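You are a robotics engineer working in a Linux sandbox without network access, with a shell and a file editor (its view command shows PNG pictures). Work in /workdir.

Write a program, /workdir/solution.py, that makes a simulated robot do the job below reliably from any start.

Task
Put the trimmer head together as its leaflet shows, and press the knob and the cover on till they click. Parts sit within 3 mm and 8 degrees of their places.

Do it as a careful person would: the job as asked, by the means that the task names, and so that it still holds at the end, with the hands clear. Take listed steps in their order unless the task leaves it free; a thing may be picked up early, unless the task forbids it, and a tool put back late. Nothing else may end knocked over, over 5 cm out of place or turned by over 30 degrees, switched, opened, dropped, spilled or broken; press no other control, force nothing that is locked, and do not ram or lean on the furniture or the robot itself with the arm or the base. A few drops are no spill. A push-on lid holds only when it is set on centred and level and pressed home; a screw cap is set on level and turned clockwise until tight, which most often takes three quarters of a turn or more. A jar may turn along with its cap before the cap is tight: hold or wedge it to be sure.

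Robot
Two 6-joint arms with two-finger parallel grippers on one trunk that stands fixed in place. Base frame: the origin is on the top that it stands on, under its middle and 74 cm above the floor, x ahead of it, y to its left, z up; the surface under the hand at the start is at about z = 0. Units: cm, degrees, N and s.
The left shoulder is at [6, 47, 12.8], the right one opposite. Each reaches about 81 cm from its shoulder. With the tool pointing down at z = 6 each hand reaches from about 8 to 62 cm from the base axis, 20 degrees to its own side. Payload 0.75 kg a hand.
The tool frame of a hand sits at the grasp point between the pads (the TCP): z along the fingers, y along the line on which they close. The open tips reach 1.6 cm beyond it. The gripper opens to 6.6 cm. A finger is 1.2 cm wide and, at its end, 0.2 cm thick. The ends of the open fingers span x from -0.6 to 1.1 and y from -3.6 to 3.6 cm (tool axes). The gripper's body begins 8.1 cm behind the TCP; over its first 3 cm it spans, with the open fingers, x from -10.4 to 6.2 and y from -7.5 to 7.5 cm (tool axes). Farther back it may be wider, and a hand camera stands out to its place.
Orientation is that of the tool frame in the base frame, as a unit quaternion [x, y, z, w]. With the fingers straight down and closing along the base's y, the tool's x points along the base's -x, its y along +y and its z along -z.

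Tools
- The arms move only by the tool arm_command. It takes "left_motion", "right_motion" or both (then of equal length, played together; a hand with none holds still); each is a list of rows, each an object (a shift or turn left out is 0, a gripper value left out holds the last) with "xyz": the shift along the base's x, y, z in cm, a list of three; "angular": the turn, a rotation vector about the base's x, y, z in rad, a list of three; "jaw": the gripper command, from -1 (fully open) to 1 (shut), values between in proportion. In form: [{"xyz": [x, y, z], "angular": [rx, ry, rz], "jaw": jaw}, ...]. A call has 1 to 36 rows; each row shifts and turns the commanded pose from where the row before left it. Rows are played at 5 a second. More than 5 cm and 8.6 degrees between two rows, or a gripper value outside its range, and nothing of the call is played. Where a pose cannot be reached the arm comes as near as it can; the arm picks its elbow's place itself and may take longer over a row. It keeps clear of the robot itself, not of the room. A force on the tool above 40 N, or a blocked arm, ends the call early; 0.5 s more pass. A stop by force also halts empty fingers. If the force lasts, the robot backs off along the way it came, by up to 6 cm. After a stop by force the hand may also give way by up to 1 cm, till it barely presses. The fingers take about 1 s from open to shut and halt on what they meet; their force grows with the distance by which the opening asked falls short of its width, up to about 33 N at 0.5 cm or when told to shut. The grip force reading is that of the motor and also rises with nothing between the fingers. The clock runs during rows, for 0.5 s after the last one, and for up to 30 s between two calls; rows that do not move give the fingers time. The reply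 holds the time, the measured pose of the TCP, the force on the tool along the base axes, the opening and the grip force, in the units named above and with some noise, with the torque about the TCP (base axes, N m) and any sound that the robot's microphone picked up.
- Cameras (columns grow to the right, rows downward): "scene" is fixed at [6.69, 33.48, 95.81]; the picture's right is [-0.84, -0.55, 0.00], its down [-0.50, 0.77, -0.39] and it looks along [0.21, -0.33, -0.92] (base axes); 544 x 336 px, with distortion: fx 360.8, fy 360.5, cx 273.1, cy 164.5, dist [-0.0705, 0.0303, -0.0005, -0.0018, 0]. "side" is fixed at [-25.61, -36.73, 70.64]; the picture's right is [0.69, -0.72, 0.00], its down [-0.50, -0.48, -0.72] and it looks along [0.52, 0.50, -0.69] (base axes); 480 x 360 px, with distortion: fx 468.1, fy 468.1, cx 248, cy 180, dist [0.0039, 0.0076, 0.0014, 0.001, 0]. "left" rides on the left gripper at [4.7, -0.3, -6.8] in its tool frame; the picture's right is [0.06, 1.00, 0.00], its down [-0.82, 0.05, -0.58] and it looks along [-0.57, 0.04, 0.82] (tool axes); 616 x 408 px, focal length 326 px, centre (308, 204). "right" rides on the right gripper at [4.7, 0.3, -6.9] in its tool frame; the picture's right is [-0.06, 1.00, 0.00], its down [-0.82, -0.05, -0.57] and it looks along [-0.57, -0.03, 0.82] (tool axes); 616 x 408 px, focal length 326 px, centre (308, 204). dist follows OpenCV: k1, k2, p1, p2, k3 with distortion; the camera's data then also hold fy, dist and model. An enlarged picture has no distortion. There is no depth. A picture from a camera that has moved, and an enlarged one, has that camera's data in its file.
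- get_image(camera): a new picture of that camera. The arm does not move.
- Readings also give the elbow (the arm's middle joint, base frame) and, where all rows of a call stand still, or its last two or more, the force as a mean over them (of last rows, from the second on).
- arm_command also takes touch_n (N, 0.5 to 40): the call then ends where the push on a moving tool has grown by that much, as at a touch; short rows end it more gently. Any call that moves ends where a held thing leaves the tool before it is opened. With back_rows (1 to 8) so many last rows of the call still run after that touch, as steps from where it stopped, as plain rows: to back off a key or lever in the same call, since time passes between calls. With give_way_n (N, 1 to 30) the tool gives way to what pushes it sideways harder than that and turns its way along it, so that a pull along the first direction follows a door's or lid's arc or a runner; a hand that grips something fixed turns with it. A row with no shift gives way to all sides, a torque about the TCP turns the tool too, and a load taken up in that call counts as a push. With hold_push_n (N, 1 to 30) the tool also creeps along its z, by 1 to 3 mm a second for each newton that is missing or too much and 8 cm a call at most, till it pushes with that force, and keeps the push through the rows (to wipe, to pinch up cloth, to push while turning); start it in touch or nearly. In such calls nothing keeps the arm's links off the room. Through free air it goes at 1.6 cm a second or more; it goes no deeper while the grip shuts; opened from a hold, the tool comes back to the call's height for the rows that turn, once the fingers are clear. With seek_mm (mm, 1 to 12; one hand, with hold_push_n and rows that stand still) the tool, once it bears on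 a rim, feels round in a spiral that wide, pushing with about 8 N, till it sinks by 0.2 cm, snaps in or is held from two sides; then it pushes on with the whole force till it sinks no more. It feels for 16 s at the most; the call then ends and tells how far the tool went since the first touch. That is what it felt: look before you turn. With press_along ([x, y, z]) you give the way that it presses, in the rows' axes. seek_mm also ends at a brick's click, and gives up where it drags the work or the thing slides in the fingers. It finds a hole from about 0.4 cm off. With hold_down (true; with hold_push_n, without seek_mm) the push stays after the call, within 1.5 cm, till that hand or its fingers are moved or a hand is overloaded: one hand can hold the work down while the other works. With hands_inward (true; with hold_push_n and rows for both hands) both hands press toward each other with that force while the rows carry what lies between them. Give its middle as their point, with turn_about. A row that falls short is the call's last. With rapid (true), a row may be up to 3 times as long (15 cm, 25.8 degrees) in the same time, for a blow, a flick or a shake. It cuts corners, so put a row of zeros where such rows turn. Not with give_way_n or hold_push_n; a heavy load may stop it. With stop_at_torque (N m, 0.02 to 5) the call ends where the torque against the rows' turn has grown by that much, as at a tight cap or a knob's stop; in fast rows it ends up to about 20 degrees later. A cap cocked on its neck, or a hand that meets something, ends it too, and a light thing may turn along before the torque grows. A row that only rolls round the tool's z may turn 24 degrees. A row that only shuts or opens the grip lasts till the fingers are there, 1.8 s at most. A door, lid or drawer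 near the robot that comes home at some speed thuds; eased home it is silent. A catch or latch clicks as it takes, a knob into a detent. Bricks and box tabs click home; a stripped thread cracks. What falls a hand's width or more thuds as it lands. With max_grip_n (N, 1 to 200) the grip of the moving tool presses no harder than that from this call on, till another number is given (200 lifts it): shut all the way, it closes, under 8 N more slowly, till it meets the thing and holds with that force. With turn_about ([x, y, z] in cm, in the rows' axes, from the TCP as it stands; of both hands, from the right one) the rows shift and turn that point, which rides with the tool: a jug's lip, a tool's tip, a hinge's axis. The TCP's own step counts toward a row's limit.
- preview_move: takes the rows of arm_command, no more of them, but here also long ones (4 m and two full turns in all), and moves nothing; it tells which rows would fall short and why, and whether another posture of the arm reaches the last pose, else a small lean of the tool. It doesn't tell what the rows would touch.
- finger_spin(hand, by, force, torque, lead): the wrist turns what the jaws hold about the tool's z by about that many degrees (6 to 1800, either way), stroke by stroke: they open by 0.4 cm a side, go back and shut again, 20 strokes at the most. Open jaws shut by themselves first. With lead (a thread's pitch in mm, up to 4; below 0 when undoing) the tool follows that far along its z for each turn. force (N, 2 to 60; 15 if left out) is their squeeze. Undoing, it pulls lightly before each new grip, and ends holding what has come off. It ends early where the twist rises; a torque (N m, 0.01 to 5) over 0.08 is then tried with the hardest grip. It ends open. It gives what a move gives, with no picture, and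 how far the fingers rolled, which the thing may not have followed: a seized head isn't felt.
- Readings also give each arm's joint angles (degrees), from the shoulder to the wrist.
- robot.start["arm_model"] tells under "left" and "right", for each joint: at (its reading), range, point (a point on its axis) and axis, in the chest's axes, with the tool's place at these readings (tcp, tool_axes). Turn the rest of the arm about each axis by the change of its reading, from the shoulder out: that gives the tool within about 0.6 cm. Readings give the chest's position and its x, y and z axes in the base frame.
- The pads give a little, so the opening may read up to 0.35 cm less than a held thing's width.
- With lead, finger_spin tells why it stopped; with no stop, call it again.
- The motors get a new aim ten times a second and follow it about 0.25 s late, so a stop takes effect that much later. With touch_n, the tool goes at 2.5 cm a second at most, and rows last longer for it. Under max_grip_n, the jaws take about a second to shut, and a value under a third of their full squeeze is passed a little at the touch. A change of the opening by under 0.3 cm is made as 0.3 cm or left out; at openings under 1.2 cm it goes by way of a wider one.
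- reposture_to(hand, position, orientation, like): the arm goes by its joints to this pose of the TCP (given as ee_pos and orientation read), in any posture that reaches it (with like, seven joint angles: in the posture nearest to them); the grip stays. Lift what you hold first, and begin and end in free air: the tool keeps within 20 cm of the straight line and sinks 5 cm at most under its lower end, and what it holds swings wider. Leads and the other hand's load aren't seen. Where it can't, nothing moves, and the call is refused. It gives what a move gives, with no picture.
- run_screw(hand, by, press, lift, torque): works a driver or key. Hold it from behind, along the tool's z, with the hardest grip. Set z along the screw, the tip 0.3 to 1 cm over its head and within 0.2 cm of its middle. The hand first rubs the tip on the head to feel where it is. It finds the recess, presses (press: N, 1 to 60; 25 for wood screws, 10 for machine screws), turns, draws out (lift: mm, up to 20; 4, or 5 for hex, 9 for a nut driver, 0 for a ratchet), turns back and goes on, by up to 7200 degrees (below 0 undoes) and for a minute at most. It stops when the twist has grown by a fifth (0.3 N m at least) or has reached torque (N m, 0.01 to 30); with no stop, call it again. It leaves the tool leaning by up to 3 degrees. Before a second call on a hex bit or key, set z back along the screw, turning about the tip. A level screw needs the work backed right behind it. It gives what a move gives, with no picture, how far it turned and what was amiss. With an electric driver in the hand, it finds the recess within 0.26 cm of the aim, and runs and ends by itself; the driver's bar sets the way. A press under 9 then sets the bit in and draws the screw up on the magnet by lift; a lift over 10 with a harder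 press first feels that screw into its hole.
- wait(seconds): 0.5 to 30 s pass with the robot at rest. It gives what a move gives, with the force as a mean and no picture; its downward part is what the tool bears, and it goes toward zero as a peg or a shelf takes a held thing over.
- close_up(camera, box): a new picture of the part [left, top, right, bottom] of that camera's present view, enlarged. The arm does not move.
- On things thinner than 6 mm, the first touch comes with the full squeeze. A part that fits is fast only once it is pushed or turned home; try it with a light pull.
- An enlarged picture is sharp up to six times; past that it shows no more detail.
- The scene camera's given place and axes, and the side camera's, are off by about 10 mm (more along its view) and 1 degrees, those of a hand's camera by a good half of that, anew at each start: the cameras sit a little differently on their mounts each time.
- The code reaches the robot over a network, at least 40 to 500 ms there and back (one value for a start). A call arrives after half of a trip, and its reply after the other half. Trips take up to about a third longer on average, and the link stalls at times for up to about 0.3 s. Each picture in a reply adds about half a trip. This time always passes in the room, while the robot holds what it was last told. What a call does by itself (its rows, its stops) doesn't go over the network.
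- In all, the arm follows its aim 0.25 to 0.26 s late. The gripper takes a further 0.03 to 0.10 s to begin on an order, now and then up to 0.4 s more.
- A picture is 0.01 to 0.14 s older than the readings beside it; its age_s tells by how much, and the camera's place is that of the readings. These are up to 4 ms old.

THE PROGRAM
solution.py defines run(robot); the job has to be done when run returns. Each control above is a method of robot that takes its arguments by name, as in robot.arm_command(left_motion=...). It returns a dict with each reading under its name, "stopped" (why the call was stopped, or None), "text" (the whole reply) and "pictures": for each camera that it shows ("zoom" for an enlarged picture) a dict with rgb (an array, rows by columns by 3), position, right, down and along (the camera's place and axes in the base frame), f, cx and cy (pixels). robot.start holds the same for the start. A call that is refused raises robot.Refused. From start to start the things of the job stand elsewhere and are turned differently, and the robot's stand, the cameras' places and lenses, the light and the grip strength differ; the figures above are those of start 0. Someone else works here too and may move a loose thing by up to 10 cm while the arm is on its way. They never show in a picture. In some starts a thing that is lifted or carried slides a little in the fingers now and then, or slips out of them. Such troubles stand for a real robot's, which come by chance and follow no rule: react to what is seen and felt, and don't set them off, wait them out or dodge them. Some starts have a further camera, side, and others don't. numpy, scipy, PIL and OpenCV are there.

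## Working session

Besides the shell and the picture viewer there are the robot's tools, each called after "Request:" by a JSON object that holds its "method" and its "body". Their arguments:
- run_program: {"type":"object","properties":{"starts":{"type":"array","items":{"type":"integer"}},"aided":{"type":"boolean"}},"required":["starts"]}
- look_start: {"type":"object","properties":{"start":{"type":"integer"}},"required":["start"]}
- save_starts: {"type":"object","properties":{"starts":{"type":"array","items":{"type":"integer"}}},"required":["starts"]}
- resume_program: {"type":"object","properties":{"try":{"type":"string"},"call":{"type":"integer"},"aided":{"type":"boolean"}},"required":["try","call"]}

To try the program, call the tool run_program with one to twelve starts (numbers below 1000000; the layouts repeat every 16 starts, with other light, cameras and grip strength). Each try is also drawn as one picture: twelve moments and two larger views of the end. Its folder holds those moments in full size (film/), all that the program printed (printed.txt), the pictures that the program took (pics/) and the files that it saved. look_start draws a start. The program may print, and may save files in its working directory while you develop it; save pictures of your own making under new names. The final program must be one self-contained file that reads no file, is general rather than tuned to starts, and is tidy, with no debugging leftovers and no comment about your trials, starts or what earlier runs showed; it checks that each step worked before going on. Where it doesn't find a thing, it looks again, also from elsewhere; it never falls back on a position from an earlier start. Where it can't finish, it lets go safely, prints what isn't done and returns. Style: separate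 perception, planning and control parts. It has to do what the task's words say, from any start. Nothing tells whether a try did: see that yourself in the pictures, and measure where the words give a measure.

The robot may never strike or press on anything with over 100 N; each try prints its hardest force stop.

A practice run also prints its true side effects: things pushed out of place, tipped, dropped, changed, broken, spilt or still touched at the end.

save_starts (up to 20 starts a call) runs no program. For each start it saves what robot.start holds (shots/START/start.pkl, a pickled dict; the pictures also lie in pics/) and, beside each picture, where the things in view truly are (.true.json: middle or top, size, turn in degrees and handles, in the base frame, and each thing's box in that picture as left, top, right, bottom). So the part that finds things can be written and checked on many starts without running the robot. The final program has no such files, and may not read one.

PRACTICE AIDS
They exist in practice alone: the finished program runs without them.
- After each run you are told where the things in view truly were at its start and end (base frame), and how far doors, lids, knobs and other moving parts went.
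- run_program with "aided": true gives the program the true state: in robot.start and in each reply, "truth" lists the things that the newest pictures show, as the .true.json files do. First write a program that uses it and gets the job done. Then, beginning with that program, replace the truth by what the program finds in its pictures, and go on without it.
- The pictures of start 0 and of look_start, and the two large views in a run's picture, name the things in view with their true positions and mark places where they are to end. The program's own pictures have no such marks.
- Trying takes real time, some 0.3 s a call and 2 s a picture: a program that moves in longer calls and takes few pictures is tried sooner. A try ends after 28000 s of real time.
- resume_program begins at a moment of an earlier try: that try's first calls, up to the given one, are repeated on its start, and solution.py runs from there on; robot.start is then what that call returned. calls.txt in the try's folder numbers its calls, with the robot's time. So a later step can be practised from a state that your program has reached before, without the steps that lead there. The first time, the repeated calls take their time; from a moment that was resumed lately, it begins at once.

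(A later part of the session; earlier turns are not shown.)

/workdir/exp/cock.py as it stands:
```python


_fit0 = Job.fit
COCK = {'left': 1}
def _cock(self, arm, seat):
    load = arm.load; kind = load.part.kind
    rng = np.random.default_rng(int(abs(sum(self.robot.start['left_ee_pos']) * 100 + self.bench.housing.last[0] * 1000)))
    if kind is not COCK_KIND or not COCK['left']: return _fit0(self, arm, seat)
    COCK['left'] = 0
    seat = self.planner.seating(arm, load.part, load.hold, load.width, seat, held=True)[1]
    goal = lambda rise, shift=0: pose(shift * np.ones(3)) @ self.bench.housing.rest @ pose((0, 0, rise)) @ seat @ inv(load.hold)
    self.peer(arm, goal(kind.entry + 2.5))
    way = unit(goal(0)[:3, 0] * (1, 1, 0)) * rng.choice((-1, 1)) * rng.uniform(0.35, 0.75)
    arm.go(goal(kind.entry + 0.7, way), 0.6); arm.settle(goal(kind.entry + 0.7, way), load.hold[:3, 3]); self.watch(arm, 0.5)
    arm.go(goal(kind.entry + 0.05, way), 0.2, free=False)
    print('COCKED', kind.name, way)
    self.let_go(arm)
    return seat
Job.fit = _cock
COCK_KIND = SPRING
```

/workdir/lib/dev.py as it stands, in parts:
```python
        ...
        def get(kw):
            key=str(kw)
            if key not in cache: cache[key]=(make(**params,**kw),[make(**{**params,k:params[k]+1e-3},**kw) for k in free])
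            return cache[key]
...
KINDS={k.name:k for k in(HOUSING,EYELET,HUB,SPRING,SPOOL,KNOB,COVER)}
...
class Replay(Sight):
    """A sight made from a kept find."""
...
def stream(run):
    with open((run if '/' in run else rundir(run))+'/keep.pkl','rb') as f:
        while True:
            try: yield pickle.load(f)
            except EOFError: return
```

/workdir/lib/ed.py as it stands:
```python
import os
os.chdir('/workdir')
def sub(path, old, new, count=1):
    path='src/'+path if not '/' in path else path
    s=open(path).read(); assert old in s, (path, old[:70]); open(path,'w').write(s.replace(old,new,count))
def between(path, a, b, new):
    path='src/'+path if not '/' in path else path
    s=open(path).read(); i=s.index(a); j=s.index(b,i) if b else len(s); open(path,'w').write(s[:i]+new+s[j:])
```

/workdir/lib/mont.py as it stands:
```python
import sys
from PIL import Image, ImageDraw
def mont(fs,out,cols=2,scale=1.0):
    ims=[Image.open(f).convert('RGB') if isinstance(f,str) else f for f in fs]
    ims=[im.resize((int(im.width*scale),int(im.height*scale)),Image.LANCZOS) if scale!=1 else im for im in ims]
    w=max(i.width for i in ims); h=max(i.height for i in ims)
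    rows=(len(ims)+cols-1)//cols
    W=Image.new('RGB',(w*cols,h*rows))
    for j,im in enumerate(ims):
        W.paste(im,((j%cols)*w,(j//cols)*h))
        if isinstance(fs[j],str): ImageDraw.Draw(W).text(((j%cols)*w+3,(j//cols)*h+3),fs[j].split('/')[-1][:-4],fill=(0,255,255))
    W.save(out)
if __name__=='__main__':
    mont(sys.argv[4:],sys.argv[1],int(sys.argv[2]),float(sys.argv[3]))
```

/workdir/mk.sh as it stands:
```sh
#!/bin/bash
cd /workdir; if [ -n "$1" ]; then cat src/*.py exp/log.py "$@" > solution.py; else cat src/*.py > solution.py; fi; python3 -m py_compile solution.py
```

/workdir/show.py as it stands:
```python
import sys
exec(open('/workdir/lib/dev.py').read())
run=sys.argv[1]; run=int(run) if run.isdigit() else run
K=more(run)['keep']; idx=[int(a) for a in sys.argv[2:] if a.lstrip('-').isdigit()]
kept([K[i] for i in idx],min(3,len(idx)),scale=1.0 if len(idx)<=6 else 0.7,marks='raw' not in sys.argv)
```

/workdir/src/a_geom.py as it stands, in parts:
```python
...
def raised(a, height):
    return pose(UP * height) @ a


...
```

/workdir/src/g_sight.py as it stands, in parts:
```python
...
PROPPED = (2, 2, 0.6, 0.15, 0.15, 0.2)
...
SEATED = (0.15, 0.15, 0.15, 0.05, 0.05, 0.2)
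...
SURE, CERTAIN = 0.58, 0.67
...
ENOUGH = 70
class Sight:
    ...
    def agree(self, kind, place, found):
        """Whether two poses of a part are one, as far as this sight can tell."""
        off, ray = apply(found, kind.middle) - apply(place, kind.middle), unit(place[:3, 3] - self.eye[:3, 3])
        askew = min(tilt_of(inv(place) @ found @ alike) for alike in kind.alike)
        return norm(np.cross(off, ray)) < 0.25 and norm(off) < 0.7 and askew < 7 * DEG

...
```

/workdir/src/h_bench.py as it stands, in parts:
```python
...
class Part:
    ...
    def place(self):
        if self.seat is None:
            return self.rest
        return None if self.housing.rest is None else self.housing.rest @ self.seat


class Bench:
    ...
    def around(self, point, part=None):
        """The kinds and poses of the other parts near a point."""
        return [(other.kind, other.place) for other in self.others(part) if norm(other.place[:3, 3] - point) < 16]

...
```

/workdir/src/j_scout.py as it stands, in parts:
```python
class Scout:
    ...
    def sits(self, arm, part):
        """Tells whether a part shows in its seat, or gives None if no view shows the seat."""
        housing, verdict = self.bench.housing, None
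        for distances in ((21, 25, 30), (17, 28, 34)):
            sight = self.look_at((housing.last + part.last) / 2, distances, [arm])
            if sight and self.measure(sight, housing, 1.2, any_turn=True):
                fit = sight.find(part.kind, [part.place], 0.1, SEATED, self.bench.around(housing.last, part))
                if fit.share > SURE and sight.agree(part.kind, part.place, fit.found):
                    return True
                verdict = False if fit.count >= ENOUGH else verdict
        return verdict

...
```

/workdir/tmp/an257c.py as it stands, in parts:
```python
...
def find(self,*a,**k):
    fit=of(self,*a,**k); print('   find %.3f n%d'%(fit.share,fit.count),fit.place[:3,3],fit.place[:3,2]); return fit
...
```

```bash
cd /workdir && grep -n "spring\|SITS\|TAKE\|FIT\|RUMM" runs/047_start230/notes.txt | cut -c1-170 | sed -n 1,200p | awk 'NR>20' | tail -70 | head -60
```

```text
115:[88]   find#76 l spring REST 0.29 n451 at [15.61 10.54 -0.02] yaw -151.4 d [ 0.11  0.29 -0.02] [  -0.1    0.  -151.4]
120:[91]   find#79 l spring REST 0.22 n512 at [71.96 53.02 -0.  ] yaw -147.7 d [ 0.21 -1.48 -0.  ] [   0.    -0.  -147.7]
123:[92]   find#82 l spring REST 0.23 n409 at [71.66 37.81  0.  ] yaw -83.4 d [-0.09 -0.19  0.  ] [  0.   -0.  -83.4]
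126:[93]   find#85 l spring REST 0.23 n411 at [71.62 36.03 -0.  ] yaw -93.5 d [-0.13  1.78 -0.  ] [  0.   -0.  -93.5]
129:[94]   find#88 l spring REST 0.23 n449 at [71.43 44.53 -0.  ] yaw -130.7 d [-0.32 -1.72 -0.  ] [   0.     0.  -130.7]
132:[95]   find#91 l spring REST 0.23 n485 at [71.77 51.24  0.  ] yaw -107.7 d [0.02 0.74 0.  ] [   0.    -0.  -107.7]
135:[96]   find#94 l spring REST 0.23 n447 at [71.68 45.1   0.  ] yaw -170.8 d [-0.07  1.35  0.  ] [   0.     0.  -170.8]
141:[100]   find#97 r spring REST 0.29 n460 at [23.27 -0.74 -0.01] yaw -107.7 d [ 0.02  0.01 -0.01] [   0.    -0.1 -107.7]
142:[100] TAKE left eyelet   cpu 39
153:[114] FIT left  cpu 41
187:[139] SITS left eyelet cpu 45
191:[143] TAKE left eyelet   cpu 48
201:[156] FIT left  cpu 49
290:[234] SITS left eyelet cpu 58
296:[241] TAKE left hub   cpu 66
320:[264]   find#155 l spring REST 0.43 n457 at [21.01 17.99 -0.  ] yaw -2.2 d [-0.24  0.24 -0.  ] [-0.  -0.  -2.2]
321:[264] TAKE left hub   cpu 74
331:[277] FIT left  cpu 75
369:[305] SITS left hub cpu 80
373:[309] TAKE left spring   cpu 85
375:[312]   find#174 l spring TRAC 0.74 n508 at [10.02  6.55 -0.04] yaw 2.0 d [-0.02  0.   -0.04] [-0. -0.  1.]
377:[315]   find#175 l spring TRAC 0.72 n650 at [10.    6.54 -0.04] yaw -86.1 d [-0.02 -0.01 -0.04] [ -0.   -0.  -88.1]
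379:[318]   find#176 l spring TRAC 0.71 n773 at [ 9.99  6.55 -0.08] yaw 2.5 d [-0.01  0.01 -0.08] [-0.1  0.  88.6]
381:[321]   find#177 l spring TRAC 0.72 n730 at [ 9.99  6.6  -0.  ] yaw -26.1 d [-0.    0.04 -0.  ] [  0.1  -0.1 -28.6]
385:[325]   find#178 l spring HELD 0.73 n670 at [32.28 12.87  5.08] yaw -70.5 d [-0.03  0.05  0.28] [-0.5 -0.5  0.5]
386:[325]   find#179 l spring HELD 0.73 n660 at [32.28 12.88  5.09] yaw -70.6 d [-0.33  0.32 -0.16] [11.4 13.1  0.4]
387:[325]   find#180 l spring HELD 0.73 n672 at [32.28 12.88  5.08] yaw -70.7 d [-0.03  0.06 -0.11] [-0.4 -0.4  0.3]
391:[330]   find#182 l spring HELD 0.71 n637 at [31.98 13.04  2.46] yaw -73.5 d [ 0.14 -0.1  -0.26] [ 1.  -0.7 -2.6]
392:[330]   find#183 l spring HELD 0.73 n671 at [31.89 13.14  3.21] yaw -69.3 d [-0.26  0.28  0.04] [11.7 13.4  1.5]
393:[330]   find#184 l spring HELD 0.74 n669 at [31.9  13.13  3.2 ] yaw -69.8 d [ 0.06 -0.01  0.07] [-0.2 -0.4  1.1]
399:[334] SITS left spring cpu 92
402:[338]   find#187 l spring SEAT 0.67 n694 at [32.1  12.69  1.51] yaw -71.6 d [-0.14 -0.08 -0.3 ] [ 1.   0.9 -0.7]
403:[338] TAKE left spool   cpu 99
413:[351] FIT left  cpu 100
499:[424] SITS left spool cpu 111
511:[435] RUMMAGE spool cpu 120
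543:[468] RUMMAGE spool cpu 132
```

```bash
cd /workdir && python3 show.py 047_start230 184 186 187; sed -n 393,403p runs/047_start230/notes.txt | cut -c1-170; grep -h "SEAT" runs/047_*/notes.txt runs/046_*/notes.txt | grep spring | cut -c1-150
```

```text
[330]   find#184 l spring HELD 0.74 n669 at [31.9  13.13  3.2 ] yaw -69.8 d [ 0.06 -0.01  0.07] [-0.2 -0.4  1.1]
[331]   find#185 l housing TRAC 0.80 n555 at [32.22 12.79  0.03] yaw -10.8 d [-0.01 -0.    0.03] [0. 0. 0.]
[332]     l 6r tip [31.72 13.07  3.91] w1.92 [-6.6, 7.5, 0.3]  part [31.73 13.14  2.6 ] t0.2 y-71.1 
[332] LET_GO left cpu 92
[333]     l 6r tip [31.73 13.07  3.88] w3.29 [-4.4, 4.4, 1.6]  
[334]     l 7r tip [31.8  13.02  6.56] w3.29 [-1.3, 2.0, -4.8]  
[334] SITS left spring cpu 92
[335]     l 8r tip [29.55 16.8  12.15] w6.59 [2.7, -5.7, 0.2]  
[337]   find#186 l housing TRAC 0.78 n1089 at [32.24 12.78 -0.  ] yaw -10.9 d [ 0.02 -0.01 -0.  ] [-0.1 -0.  -0.1]
[338]   find#187 l spring SEAT 0.67 n694 at [32.1  12.69  1.51] yaw -71.6 d [-0.14 -0.08 -0.3 ] [ 1.   0.9 -0.7]
[338] TAKE left spool   cpu 99
[293]   find#118 l spring SEAT 0.56 n438 at [38.27  2.76  0.95] yaw 48.8 d [ 0.21 -0.22 -0.86] [-0.8 -4.9  4.9]
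[297]   find#120 l spring SEAT 0.52 n680 at [38.03  2.91  1.4 ] yaw 38.5 d [-0.   -0.1  -0.41] [-2.2 -2.4 -5.3]
[352]   find#174 l spring SEAT 0.76 n755 at [38.    2.82  1.9 ] yaw 58.9 d [-0.04 -0.06  0.09] [0.3 0.4 0.1]
[233]   find#102 l spring SEAT 0.42 n613 at [27.77 14.23  1.46] yaw 92.7 d [ 0.11 -0.36 -0.35] [ 0.5 -2.7  0.9]
[237]   find#104 l spring SEAT 0.46 n919 at [27.52 14.85  1.88] yaw 88.2 d [-0.11  0.28  0.07] [ 4.4 -0.4 -3.5]
[323]   find#168 l spring SEAT 0.76 n717 at [27.61 14.6   1.84] yaw 93.8 d [-0.05 -0.04  0.03] [ 0.1 -1.4  2. ]
[247]   find#115 l spring SEAT 0.66 n548 at [29.38 -2.39  1.45] yaw 45.3 d [ 0.15  0.04 -0.36] [-4.2 -1.9  0.6]
[251]   find#117 l spring SEAT 0.53 n777 at [29.26 -2.35  1.58] yaw 46.6 d [ 0.02  0.05 -0.23] [-2.   2.   1.9]
[304]   find#171 r spring SEAT 0.72 n734 at [29.35 -2.36  1.76] yaw -13.4 d [ 0.09  0.04 -0.05] [ 0.6 -0.3  2.3]
[338]   find#187 l spring SEAT 0.67 n694 at [32.1  12.69  1.51] yaw -71.6 d [-0.14 -0.08 -0.3 ] [ 1.   0.9 -0.7]
[376]   find#178 r spring SEAT 0.68 n467 at [15.98 -5.94  0.97] yaw -53.9 d [-0.46  0.21 -0.84] [ 2.2  2.5 -2.4]
[380]   find#180 r spring SEAT 0.55 n702 at [16.22 -6.14  1.37] yaw -59.8 d [-0.22  0.02 -0.44] [ 0.8 -0.7 -8.3]
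[431]   find#234 r spring SEAT 0.48 n739 at [16.42 -6.31  1.73] yaw 73.6 d [ 0.   -0.15 -0.08] [-1.4  0.3  5. ]
[435]   find#236 r spring SEAT 0.46 n846 at [16.34 -6.17  1.46] yaw 71.7 d [-0.09 -0.01 -0.35] [-1.1  0.9  3.1]
[520]   find#300 r spring SEAT 0.75 n724 at [16.58 -6.19  1.95] yaw 7.8 d [0.15 0.03 0.14] [ 2.1 -1.5 -0.7]
[346]   find#257 r spring SEAT 0.39 n879 at [26.16  6.43  2.2 ] yaw -40.6 d [-0.01 -0.2   0.39] [-7.2 -0.7 -6. ]
[350]   find#259 r spring SEAT 0.33 n926 at [26.13  6.32  2.3 ] yaw -32.8 d [-0.07 -0.34  0.49] [2.4 0.6 1.7]
[405]   find#313 l spring SEAT 0.75 n716 at [26.17  6.61  1.7 ] yaw 67.8 d [ 0.   -0.02 -0.11] [-0.2  0.  -2.5]
[293]   find#125 l spring SEAT 0.43 n693 at [32.16 -1.12  2.1 ] yaw 26.5 d [-0.13  0.21  0.29] [-1.7  0.2 -0.4]
[297]   find#127 l spring SEAT 0.39 n914 at [32.16 -1.13  2.12] yaw 29.4 d [-0.12  0.24  0.31] [-0.3 -1.4  2.6]
[226]   find#102 l spring SEAT 0.57 n634 at [27.57 14.28  1.61] yaw 78.0 d [-0.16 -0.13 -0.2 ] [-5.1  1.7  1. ]
[230]   find#104 l spring SEAT 0.50 n760 at [27.58 14.34  1.6 ] yaw 77.0 d [-0.16 -0.05 -0.21] [-2.2  1.8  0.1]
[306]   find#163 l spring SEAT 0.75 n756 at [27.77 14.47  1.83] yaw 90.5 d [ 0.06 -0.02  0.02] [-0.2  0.7 -1.4]
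[251]   find#126 l spring SEAT 0.49 n758 at [40.66 -3.69  1.89] yaw 91.1 d [-0.    0.21  0.08] [-1.4 -0.3  6.3]
[255]   find#128 l spring SEAT 0.39 n837 at [40.55 -3.68  1.98] yaw 83.6 d [-0.1   0.24  0.17] [ 1.7 -1.1 -1.3]
[310]   find#177 r spring SEAT 0.79 n695 at [40.68 -4.02  1.91] yaw 96.5 d [-0.   -0.13  0.1 ] [-0.3 -0.  -3.5]
[271]   find#126 l spring SEAT 0.45 n724 at [29.04 -2.1   2.04] yaw 43.3 d [-0.1   0.32  0.23] [ 2.9 -1.3 -1.1]
[275]   find#128 l spring SEAT 0.43 n842 at [29.03 -2.19  1.79] yaw 39.4 d [-0.11  0.21 -0.02] [ 2.1  0.3 -5.1]
[355]   find#187 r spring SEAT 0.74 n741 at [29.13 -2.5   1.81] yaw -63.0 d [-0.03 -0.03 -0.  ] [ 0.4 -0.1 -2.5]
[263]   find#144 l spring SEAT 0.46 n841 at [36.5  24.67  2.18] yaw 134.7 d [-0.25  0.23  0.37] [4.4 0.3 2. ]
[267]   find#146 l spring SEAT 0.42 n794 at [36.75 24.31  1.4 ] yaw 130.5 d [-0.02 -0.13 -0.41] [ 2.  -0.7 -2.2]
[347]   find#205 l spring SEAT 0.76 n727 at [36.85 24.46  1.79] yaw -136.4 d [ 0.09  0.02 -0.02] [-0.4 -2.4  0.9]
[256]   find#119 l spring SEAT 0.47 n627 at [31.7   1.07  1.5 ] yaw -140.6 d [-0.12 -0.07 -0.31] [-1.6  0.5  3.5]
[260]   find#121 l spring SEAT 0.47 n732 at [31.76  0.93  1.43] yaw -145.7 d [-0.08 -0.22 -0.38] [-4.8 -0.2 -1.5]
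[450]   find#334 r spring SEAT 0.74 n716 at [32.52  1.81  1.71] yaw -166.5 d [ 0.02  0.18 -0.1 ] [ 1.3 -1.5 -2.8]
[363]   find#177 r spring SEAT 0.69 n630 at [16.35 -6.42  1.42] yaw -83.7 d [-0.36 -0.07 -0.39] [-1.1  2.3 -3.2]
[367]   find#179 r spring SEAT 0.64 n653 at [16.4  -6.29  1.3 ] yaw -77.6 d [-0.31  0.06 -0.51] [0.9 1.3 3. ]
[421]   find#228 r spring SEAT 0.73 n677 at [16.8  -6.47  1.87] yaw -40.7 d [ 0.1  -0.09  0.06] [ 1.8 -0.9 -5.3]
[281]   find#149 r spring SEAT 0.58 n645 at [42.07 -3.33  1.61] yaw -126.4 d [ 0.04 -0.06 -0.2 ] [-0.9 -2.6  0.3]
[285]   find#151 r spring SEAT 0.56 n823 at [42.02 -3.39  1.79] yaw -133.4 d [ 0.   -0.1  -0.02] [-0.1 -1.6 -6.6]
[365]   find#210 r spring SEAT 0.75 n696 at [41.91 -3.64  1.86] yaw -130.1 d [0.12 0.03 0.05] [ 1.1 -0.7 -3.5]
```

View /workdir/tmp/m.png

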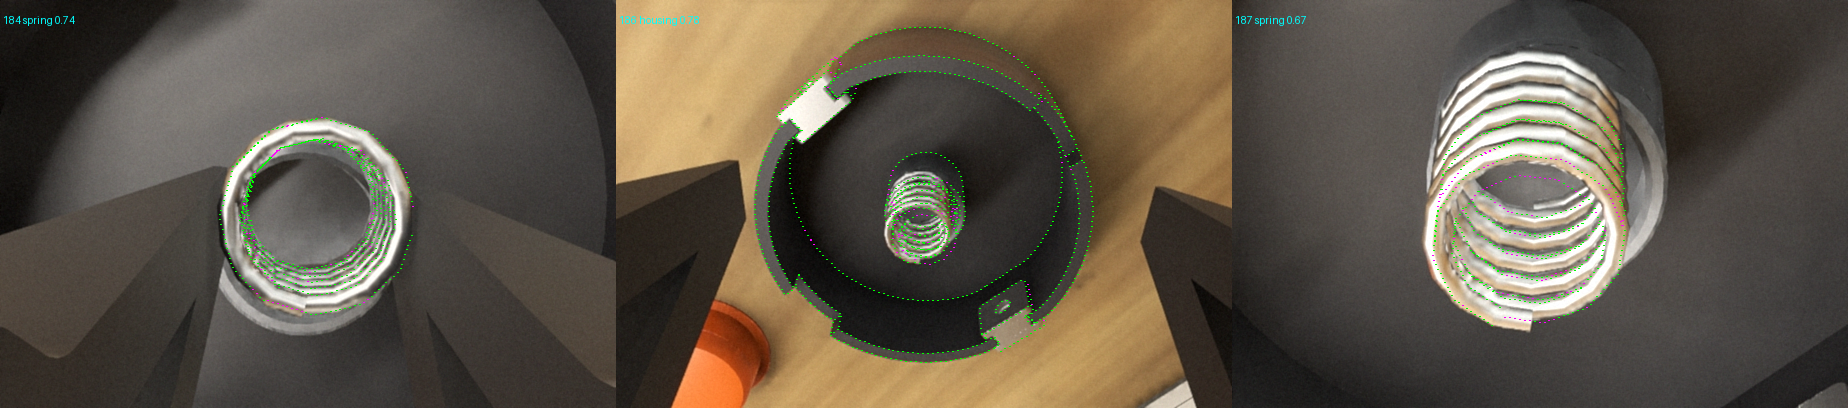

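```bash
cd /workdir && ls runs/*/keep.pkl | wc -l && cat exp/dbg.py | head -60 && nproc
```

```text
118


import time, traceback, resource
LIMIT = 1000; KEEP = []; CALLS = {'depth': 0}
def _wrap(cls, name, show):
    f = getattr(cls, name)
    def g(self, *a, **k):
        r = f(self, *a, **k); show(self, r, *a, **k); return r
    setattr(cls, name, g)
def _dump(x):
    with open('keep.pkl','ab') as f: pickle.dump(x,f)
def _note(*a): print(f'[{len(LOG.log)}]', *a, file=NOTES); NOTES.flush()
def _find(s, fit, kind, guesses, doubt, spread, others=(), shape=None, picture=None, any_turn=False):
    p = fit.picture; d = gap(guesses[0], fit.found)
    nm = [k for k in ('RESTING', 'PROPPED', 'TRACKED', 'UNKNOWN', 'HELD', 'SEATED') if globals()[k] is spread]
    _note(f'  find#{len(KEEP)} {s.side[0]} {kind.name} {nm[0][:4] if nm else ""} {fit.share:.2f} n{fit.count} at', fit.found[:3, 3], f'yaw {yaw_of(fit.found)/DEG:.1f} d', d[:3], (d[3:] / DEG).round(1))
    KEEP.append(0); _dump(dict(tag=str(len(KEEP)-1), kind=kind.name, shape=None if shape is None or shape is kind.shape else vars(shape), pic=dict(rgb=p.rgb, f=p.focal[0], cx=p.centre[0] + .5, cy=p.centre[1] + .5, position=np.zeros(3), right=[1, 0, 0], down=[0, 1, 0], along=[0, 0, 1]),
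                     place=fit.place, eye=s.eye, screens=s.screens(others).astype(np.float32), share=fit.share, guesses=guesses, doubt=doubt, spread=spread, tool=s.tool))
_wrap(Sight, 'find', _find)
def _play(a, r, aims, opening=None, **o):
    if len(LOG.log) > LIMIT: raise RuntimeError('call limit')
    lo = '' if a.load is None else f' part {(a.tool @ a.load.hold)[:3, 3]} t{tilt_of(a.tool @ a.load.hold)/DEG:.1f} y{yaw_of(a.tool @ a.load.hold)/DEG:.1f}'
    _note(f'    {a.side[0]} {len(aims)}r tip', apply(a.tool, TIP), f'w{a.opening}', a.reply[a.side + '_contact_force'], lo, re.findall('heard.*', a.reply['text']) or '')
_wrap(Arm, 'play', _play)
FOLLOW = []
_follow = Arm.follow
def _fo(a, path, opening=None, free=True):
    before, bias = a.angles, 0; _follow(a, path, opening, free)
    FOLLOW.append(dict(call=len(LOG.log), side=a.side, before=before, goal=path[-1], prev=path[-2] if len(path) > 1 else before, n=len(path), aim=a.aim, got=a.angles, bias=bias, free=free, load=a.load and a.load.part.kind.name))
Arm.follow = _fo
def _enter(cls, name):
    f = getattr(cls, name)
    def g(self, *a, **k):
        _note(name.upper(), *[getattr(x, 'side', None) or getattr(getattr(x, 'kind', None), 'name', '') for x in a], f'cpu {time.process_time():.0f}'); return f(self, *a, **k)
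    setattr(cls, name, g)
for n in ('take', 'fit', 'put', 'recover', 'push_home', 'let_go', 'peer'): _enter(Job, n)
for n in ('prepare', 'calibrate', 'measure_leaflet', 'spot_housing', 'overview', 'scan', 'sits', 'rummage'): _enter(Scout, n)
_fl = find_leaflet
def find_leaflet(charts, rough=None):
    r = _fl(charts, rough); _note('LEAFLET', None if r is None else (apply(r, (9.65, 0, 0))[:2], round(yaw_of(r) / DEG - 90, 1))); return r
_init = Setback.__init__
Setback.__init__ = lambda s, m: (_init(s, m), _note('SETBACK', m))[0]
def run(robot):
    global LOG, NOTES
    LOG = Logged(robot); NOTES = open('notes.txt', 'w'); job = Job(LOG)
    try: job.run()
    except Exception: print(traceback.format_exc()[-1500:])
    finally:
        print('calls', len(LOG.log), 'clock', job.arms[0].reply['clock'], 'cpu', round(time.process_time()), 'MB', resource.getrusage(0).ru_maxrss // 1000, 'zeros', *[(a.calibration.zeros / DEG).round(1) for a in job.arms])
        LOG.save(follow=FOLLOW)
2
```

```bash
cd /workdir && cat > tmp/proud.py <<'E'
import sys; sys.path.insert(0,'lib')
from dev import *
runs=sorted(glob.glob('runs/*/keep.pkl'))[-50:]
runs=runs[int(sys.argv[1])::2]
for r in runs:
    r=os.path.dirname(r)
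    for k in stream(r):
        if tuple(k.get('spread',()))!=SEATED: continue
        kind=KINDS[k['kind']]; s=Replay(k); place=k['guesses'][0]
        fit=s.find(kind,[place],0.1,SEATED,picture=s.picture)
        pr=s.find(kind,[raised(place,kind.entry)],0.8,PROPPED,picture=s.picture)
        print(r[5:],k['tag'],kind.name,'%.2f n%d'%(fit.share,fit.count),int(fit.share>SURE and s.agree(kind,place,fit.found)),'| %.2f n%d'%(pr.share,pr.count),int(s.agree(kind,place,pr.found)),'dz %.2f'%(pr.found[2,3]-place[2,3]),'gain %.3f'%(pr.share-fit.share),flush=True)
E
(OMP_NUM_THREADS=1 python3 tmp/proud.py 0 > tmp/p0.txt & OMP_NUM_THREADS=1 python3 tmp/proud.py 1 > tmp/p1.txt; wait); cat tmp/p0.txt tmp/p1.txt | wc -l; cat tmp/p0.txt tmp/p1.txt | awk '$6==1' | sort -k14 -g -r | head -30
```

```text
254
047_start230 187 spring 0.67 n694 1 | 0.76 n822 0 dz 0.75 gain 0.090
039_start11 174 eyelet 0.82 n242 1 | 0.84 n221 1 dz -0.04 gain 0.022
038_start22 218 spring 0.72 n687 1 | 0.74 n743 1 dz -0.05 gain 0.022
039_start12 223 spring 0.66 n808 1 | 0.68 n898 1 dz 0.05 gain 0.020
047_start224 68 eyelet 0.81 n240 1 | 0.83 n252 1 dz 0.07 gain 0.019
047_start224 86 eyelet 0.82 n264 1 | 0.84 n252 1 dz -0.01 gain 0.018
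042_start8 80 eyelet 0.83 n251 1 | 0.84 n245 1 dz -0.09 gain 0.015
039_start4 162 spring 0.69 n717 1 | 0.71 n686 1 dz -0.25 gain 0.014
040_start211 73 eyelet 0.80 n219 1 | 0.82 n216 1 dz -0.06 gain 0.011
038_start25 164 eyelet 0.80 n226 1 | 0.81 n212 1 dz -0.04 gain 0.011
047_start233 300 spring 0.75 n724 1 | 0.76 n726 1 dz 0.18 gain 0.010
046_start226 52 eyelet 0.81 n246 1 | 0.82 n247 1 dz 0.00 gain 0.010
042_start5 87 eyelet 0.82 n241 1 | 0.83 n239 1 dz -0.13 gain 0.010
039_start8 216 eyelet 0.83 n244 1 | 0.84 n243 1 dz -0.12 gain 0.009
039_start4 114 eyelet 0.80 n212 1 | 0.81 n199 1 dz -0.08 gain 0.009
040_start210 67 eyelet 0.84 n242 1 | 0.85 n242 1 dz -0.13 gain 0.008
039_start20 93 eyelet 0.81 n241 1 | 0.82 n239 1 dz -0.14 gain 0.008
038_start20 160 eyelet 0.78 n210 1 | 0.79 n203 1 dz -0.10 gain 0.008
046_start231 89 eyelet 0.82 n250 1 | 0.82 n245 1 dz 0.00 gain 0.007
042_start8 57 eyelet 0.84 n241 1 | 0.84 n239 1 dz -0.11 gain 0.007
042_start10 73 eyelet 0.80 n254 1 | 0.81 n257 1 dz -0.05 gain 0.007
039_start16 159 eyelet 0.84 n246 1 | 0.84 n245 1 dz -0.14 gain 0.007
039_start12 171 eyelet 0.82 n247 1 | 0.83 n243 1 dz -0.10 gain 0.007
046_start257 89 eyelet 0.83 n229 1 | 0.83 n230 1 dz -0.08 gain 0.006
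038_start19 204 spring 0.72 n753 1 | 0.72 n751 1 dz -0.11 gain 0.006
047_start233 146 eyelet 0.80 n218 1 | 0.81 n222 1 dz -0.20 gain 0.005
047_start228 171 spring 0.72 n734 1 | 0.73 n740 1 dz -0.05 gain 0.005
046_start227 94 eyelet 0.84 n231 1 | 0.84 n233 1 dz -0.08 gain 0.005
042_start12 101 eyelet 0.83 n241 1 | 0.83 n238 1 dz -0.11 gain 0.005
039_start5 239 eyelet 0.84 n242 1 | 0.84 n241 1 dz -0.13 gain 0.005
```

```bash
cd /workdir && python3 - <<'E'
import sys; sys.path.insert(0,'lib')
from ed import *
sub('src/j_scout.py','''                fit = sight.find(part.kind, [part.place], 0.1, SEATED, self.bench.around(housing.last, part))
''','''                others = self.bench.around(housing.last, part)
                fit = sight.find(part.kind, [part.place], 0.1, SEATED, others)
                proud = sight.find(part.kind, [raised(part.place, part.kind.entry)], 0.8, PROPPED, others,
                                   picture=fit.picture)
                fit = proud if proud.share > fit.share + 0.04 and proud.count >= ENOUGH else fit
''')
E
./mk.sh exp/dbg.py exp/cock.py; awk 'length>120' src/*.py | wc -l
```

```text
0
```

Request:
{"method": "run_program", "body": {"starts": [230,236], "aided": true}}

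```text
start 230: the program ran to its end; ended at 1182 s after 576 calls; force stops 0; side effects: none; picture: runs/048_start230/film.png
truly, at the start (base frame, cm): trimmer head housing middle [32.0, 12.8, 1.9], turned 171.0 degrees; line eyelet middle [23.3, -0.7, 0.9], turned 109.0 degrees; line eyelet middle [15.4, 10.4, 0.9], turned -45.0 degrees; drive hub middle [10.6, -1.7, 1.1], turned 42.0 degrees; bump spring middle [10.0, 6.4, 1.3], turned 0.0 degrees; wound spool middle [23.3, 27.8, 2.2], turned 116.0 degrees; bump knob middle [30.0, 1.2, 1.4], turned -69.0 degrees; spool cover middle [27.0, -24.5, 1.6], turned -111.0 degrees; trimmer head leaflet middle [54.8, -5.5, 13.3], turned -94.0 degrees
truly, at the end (base frame, cm): trimmer head housing middle [35.6, 19.5, 1.9], turned 167.0 degrees; line eyelet middle [30.9, 20.6, 2.9], turned 165.0 degrees; line eyelet middle [40.4, 18.4, 2.9], turned -12.0 degrees; wound spool middle [35.6, 19.5, 3.1], turned 124.0 degrees; bump knob middle [35.6, 19.5, 5.0], turned -54.0 degrees; spool cover middle [35.6, 19.5, 4.3], turned -14.0 degrees
COCKED spring [ 0.38 -0.62 -0.  ]
Taking a step up again: the spring is not in its seat
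Taking a step up again: the spring is not in its seat
The trimmer head is together.
calls 577 clock 1181.4 cpu 254 MB 361 zeros [ 0.9 -0.3 -0.1 -0.8 -1.2 -3.4] [-1.1 -0.3 -0.2  1.9  1.9 -1. ]

start 236: the program ran to its end; ended at 893 s after 437 calls; force stops 0; side effects: none; picture: runs/048_start236/film.png
truly, at the start (base frame, cm): trimmer head housing middle [34.1, 4.0, 1.9], turned -91.0 degrees; line eyelet middle [28.0, -10.7, 0.9], turned 64.0 degrees; line eyelet middle [18.0, 14.3, 0.9], turned -79.0 degrees; drive hub middle [14.3, 19.4, 1.1], turned 172.0 degrees; bump spring middle [32.1, -6.5, 1.3], turned -105.0 degrees; wound spool middle [24.2, 29.4, 2.2], turned 172.0 degrees; bump knob middle [11.5, -12.2, 1.4], turned 117.0 degrees; spool cover middle [50.2, -23.8, 1.3], turned -173.0 degrees; trimmer head leaflet middle [61.3, 8.5, 13.3], turned -72.0 degrees
truly, at the end (base frame, cm): trimmer head housing middle [34.0, 4.4, 1.9], turned -93.0 degrees; line eyelet middle [33.8, -0.4, 2.9], turned 87.0 degrees; line eyelet middle [34.3, 9.2, 2.9], turned -93.0 degrees; drive hub middle [34.1, 4.4, 1.5], turned 147.0 degrees; bump spring middle [34.1, 4.4, 3.1], turned -107.0 degrees; wound spool middle [34.1, 4.4, 3.1], turned 153.0 degrees; bump knob middle [34.1, 4.4, 5.0], turned 54.0 degrees; spool cover middle [34.0, 4.4, 4.3], turned -92.0 degrees
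COCKED spring [-0.33 -0.56 -0.  ]
Taking a step up again: the spring is not in its seat
The trimmer head is together.
calls 438 clock 727.3 cpu 166 MB 249 zeros [-0.4 -0.2  0.   3.2 -1.5 -2.1] [ 0.2 -0.   0.2 -1.8 -0.1  0.6]
```

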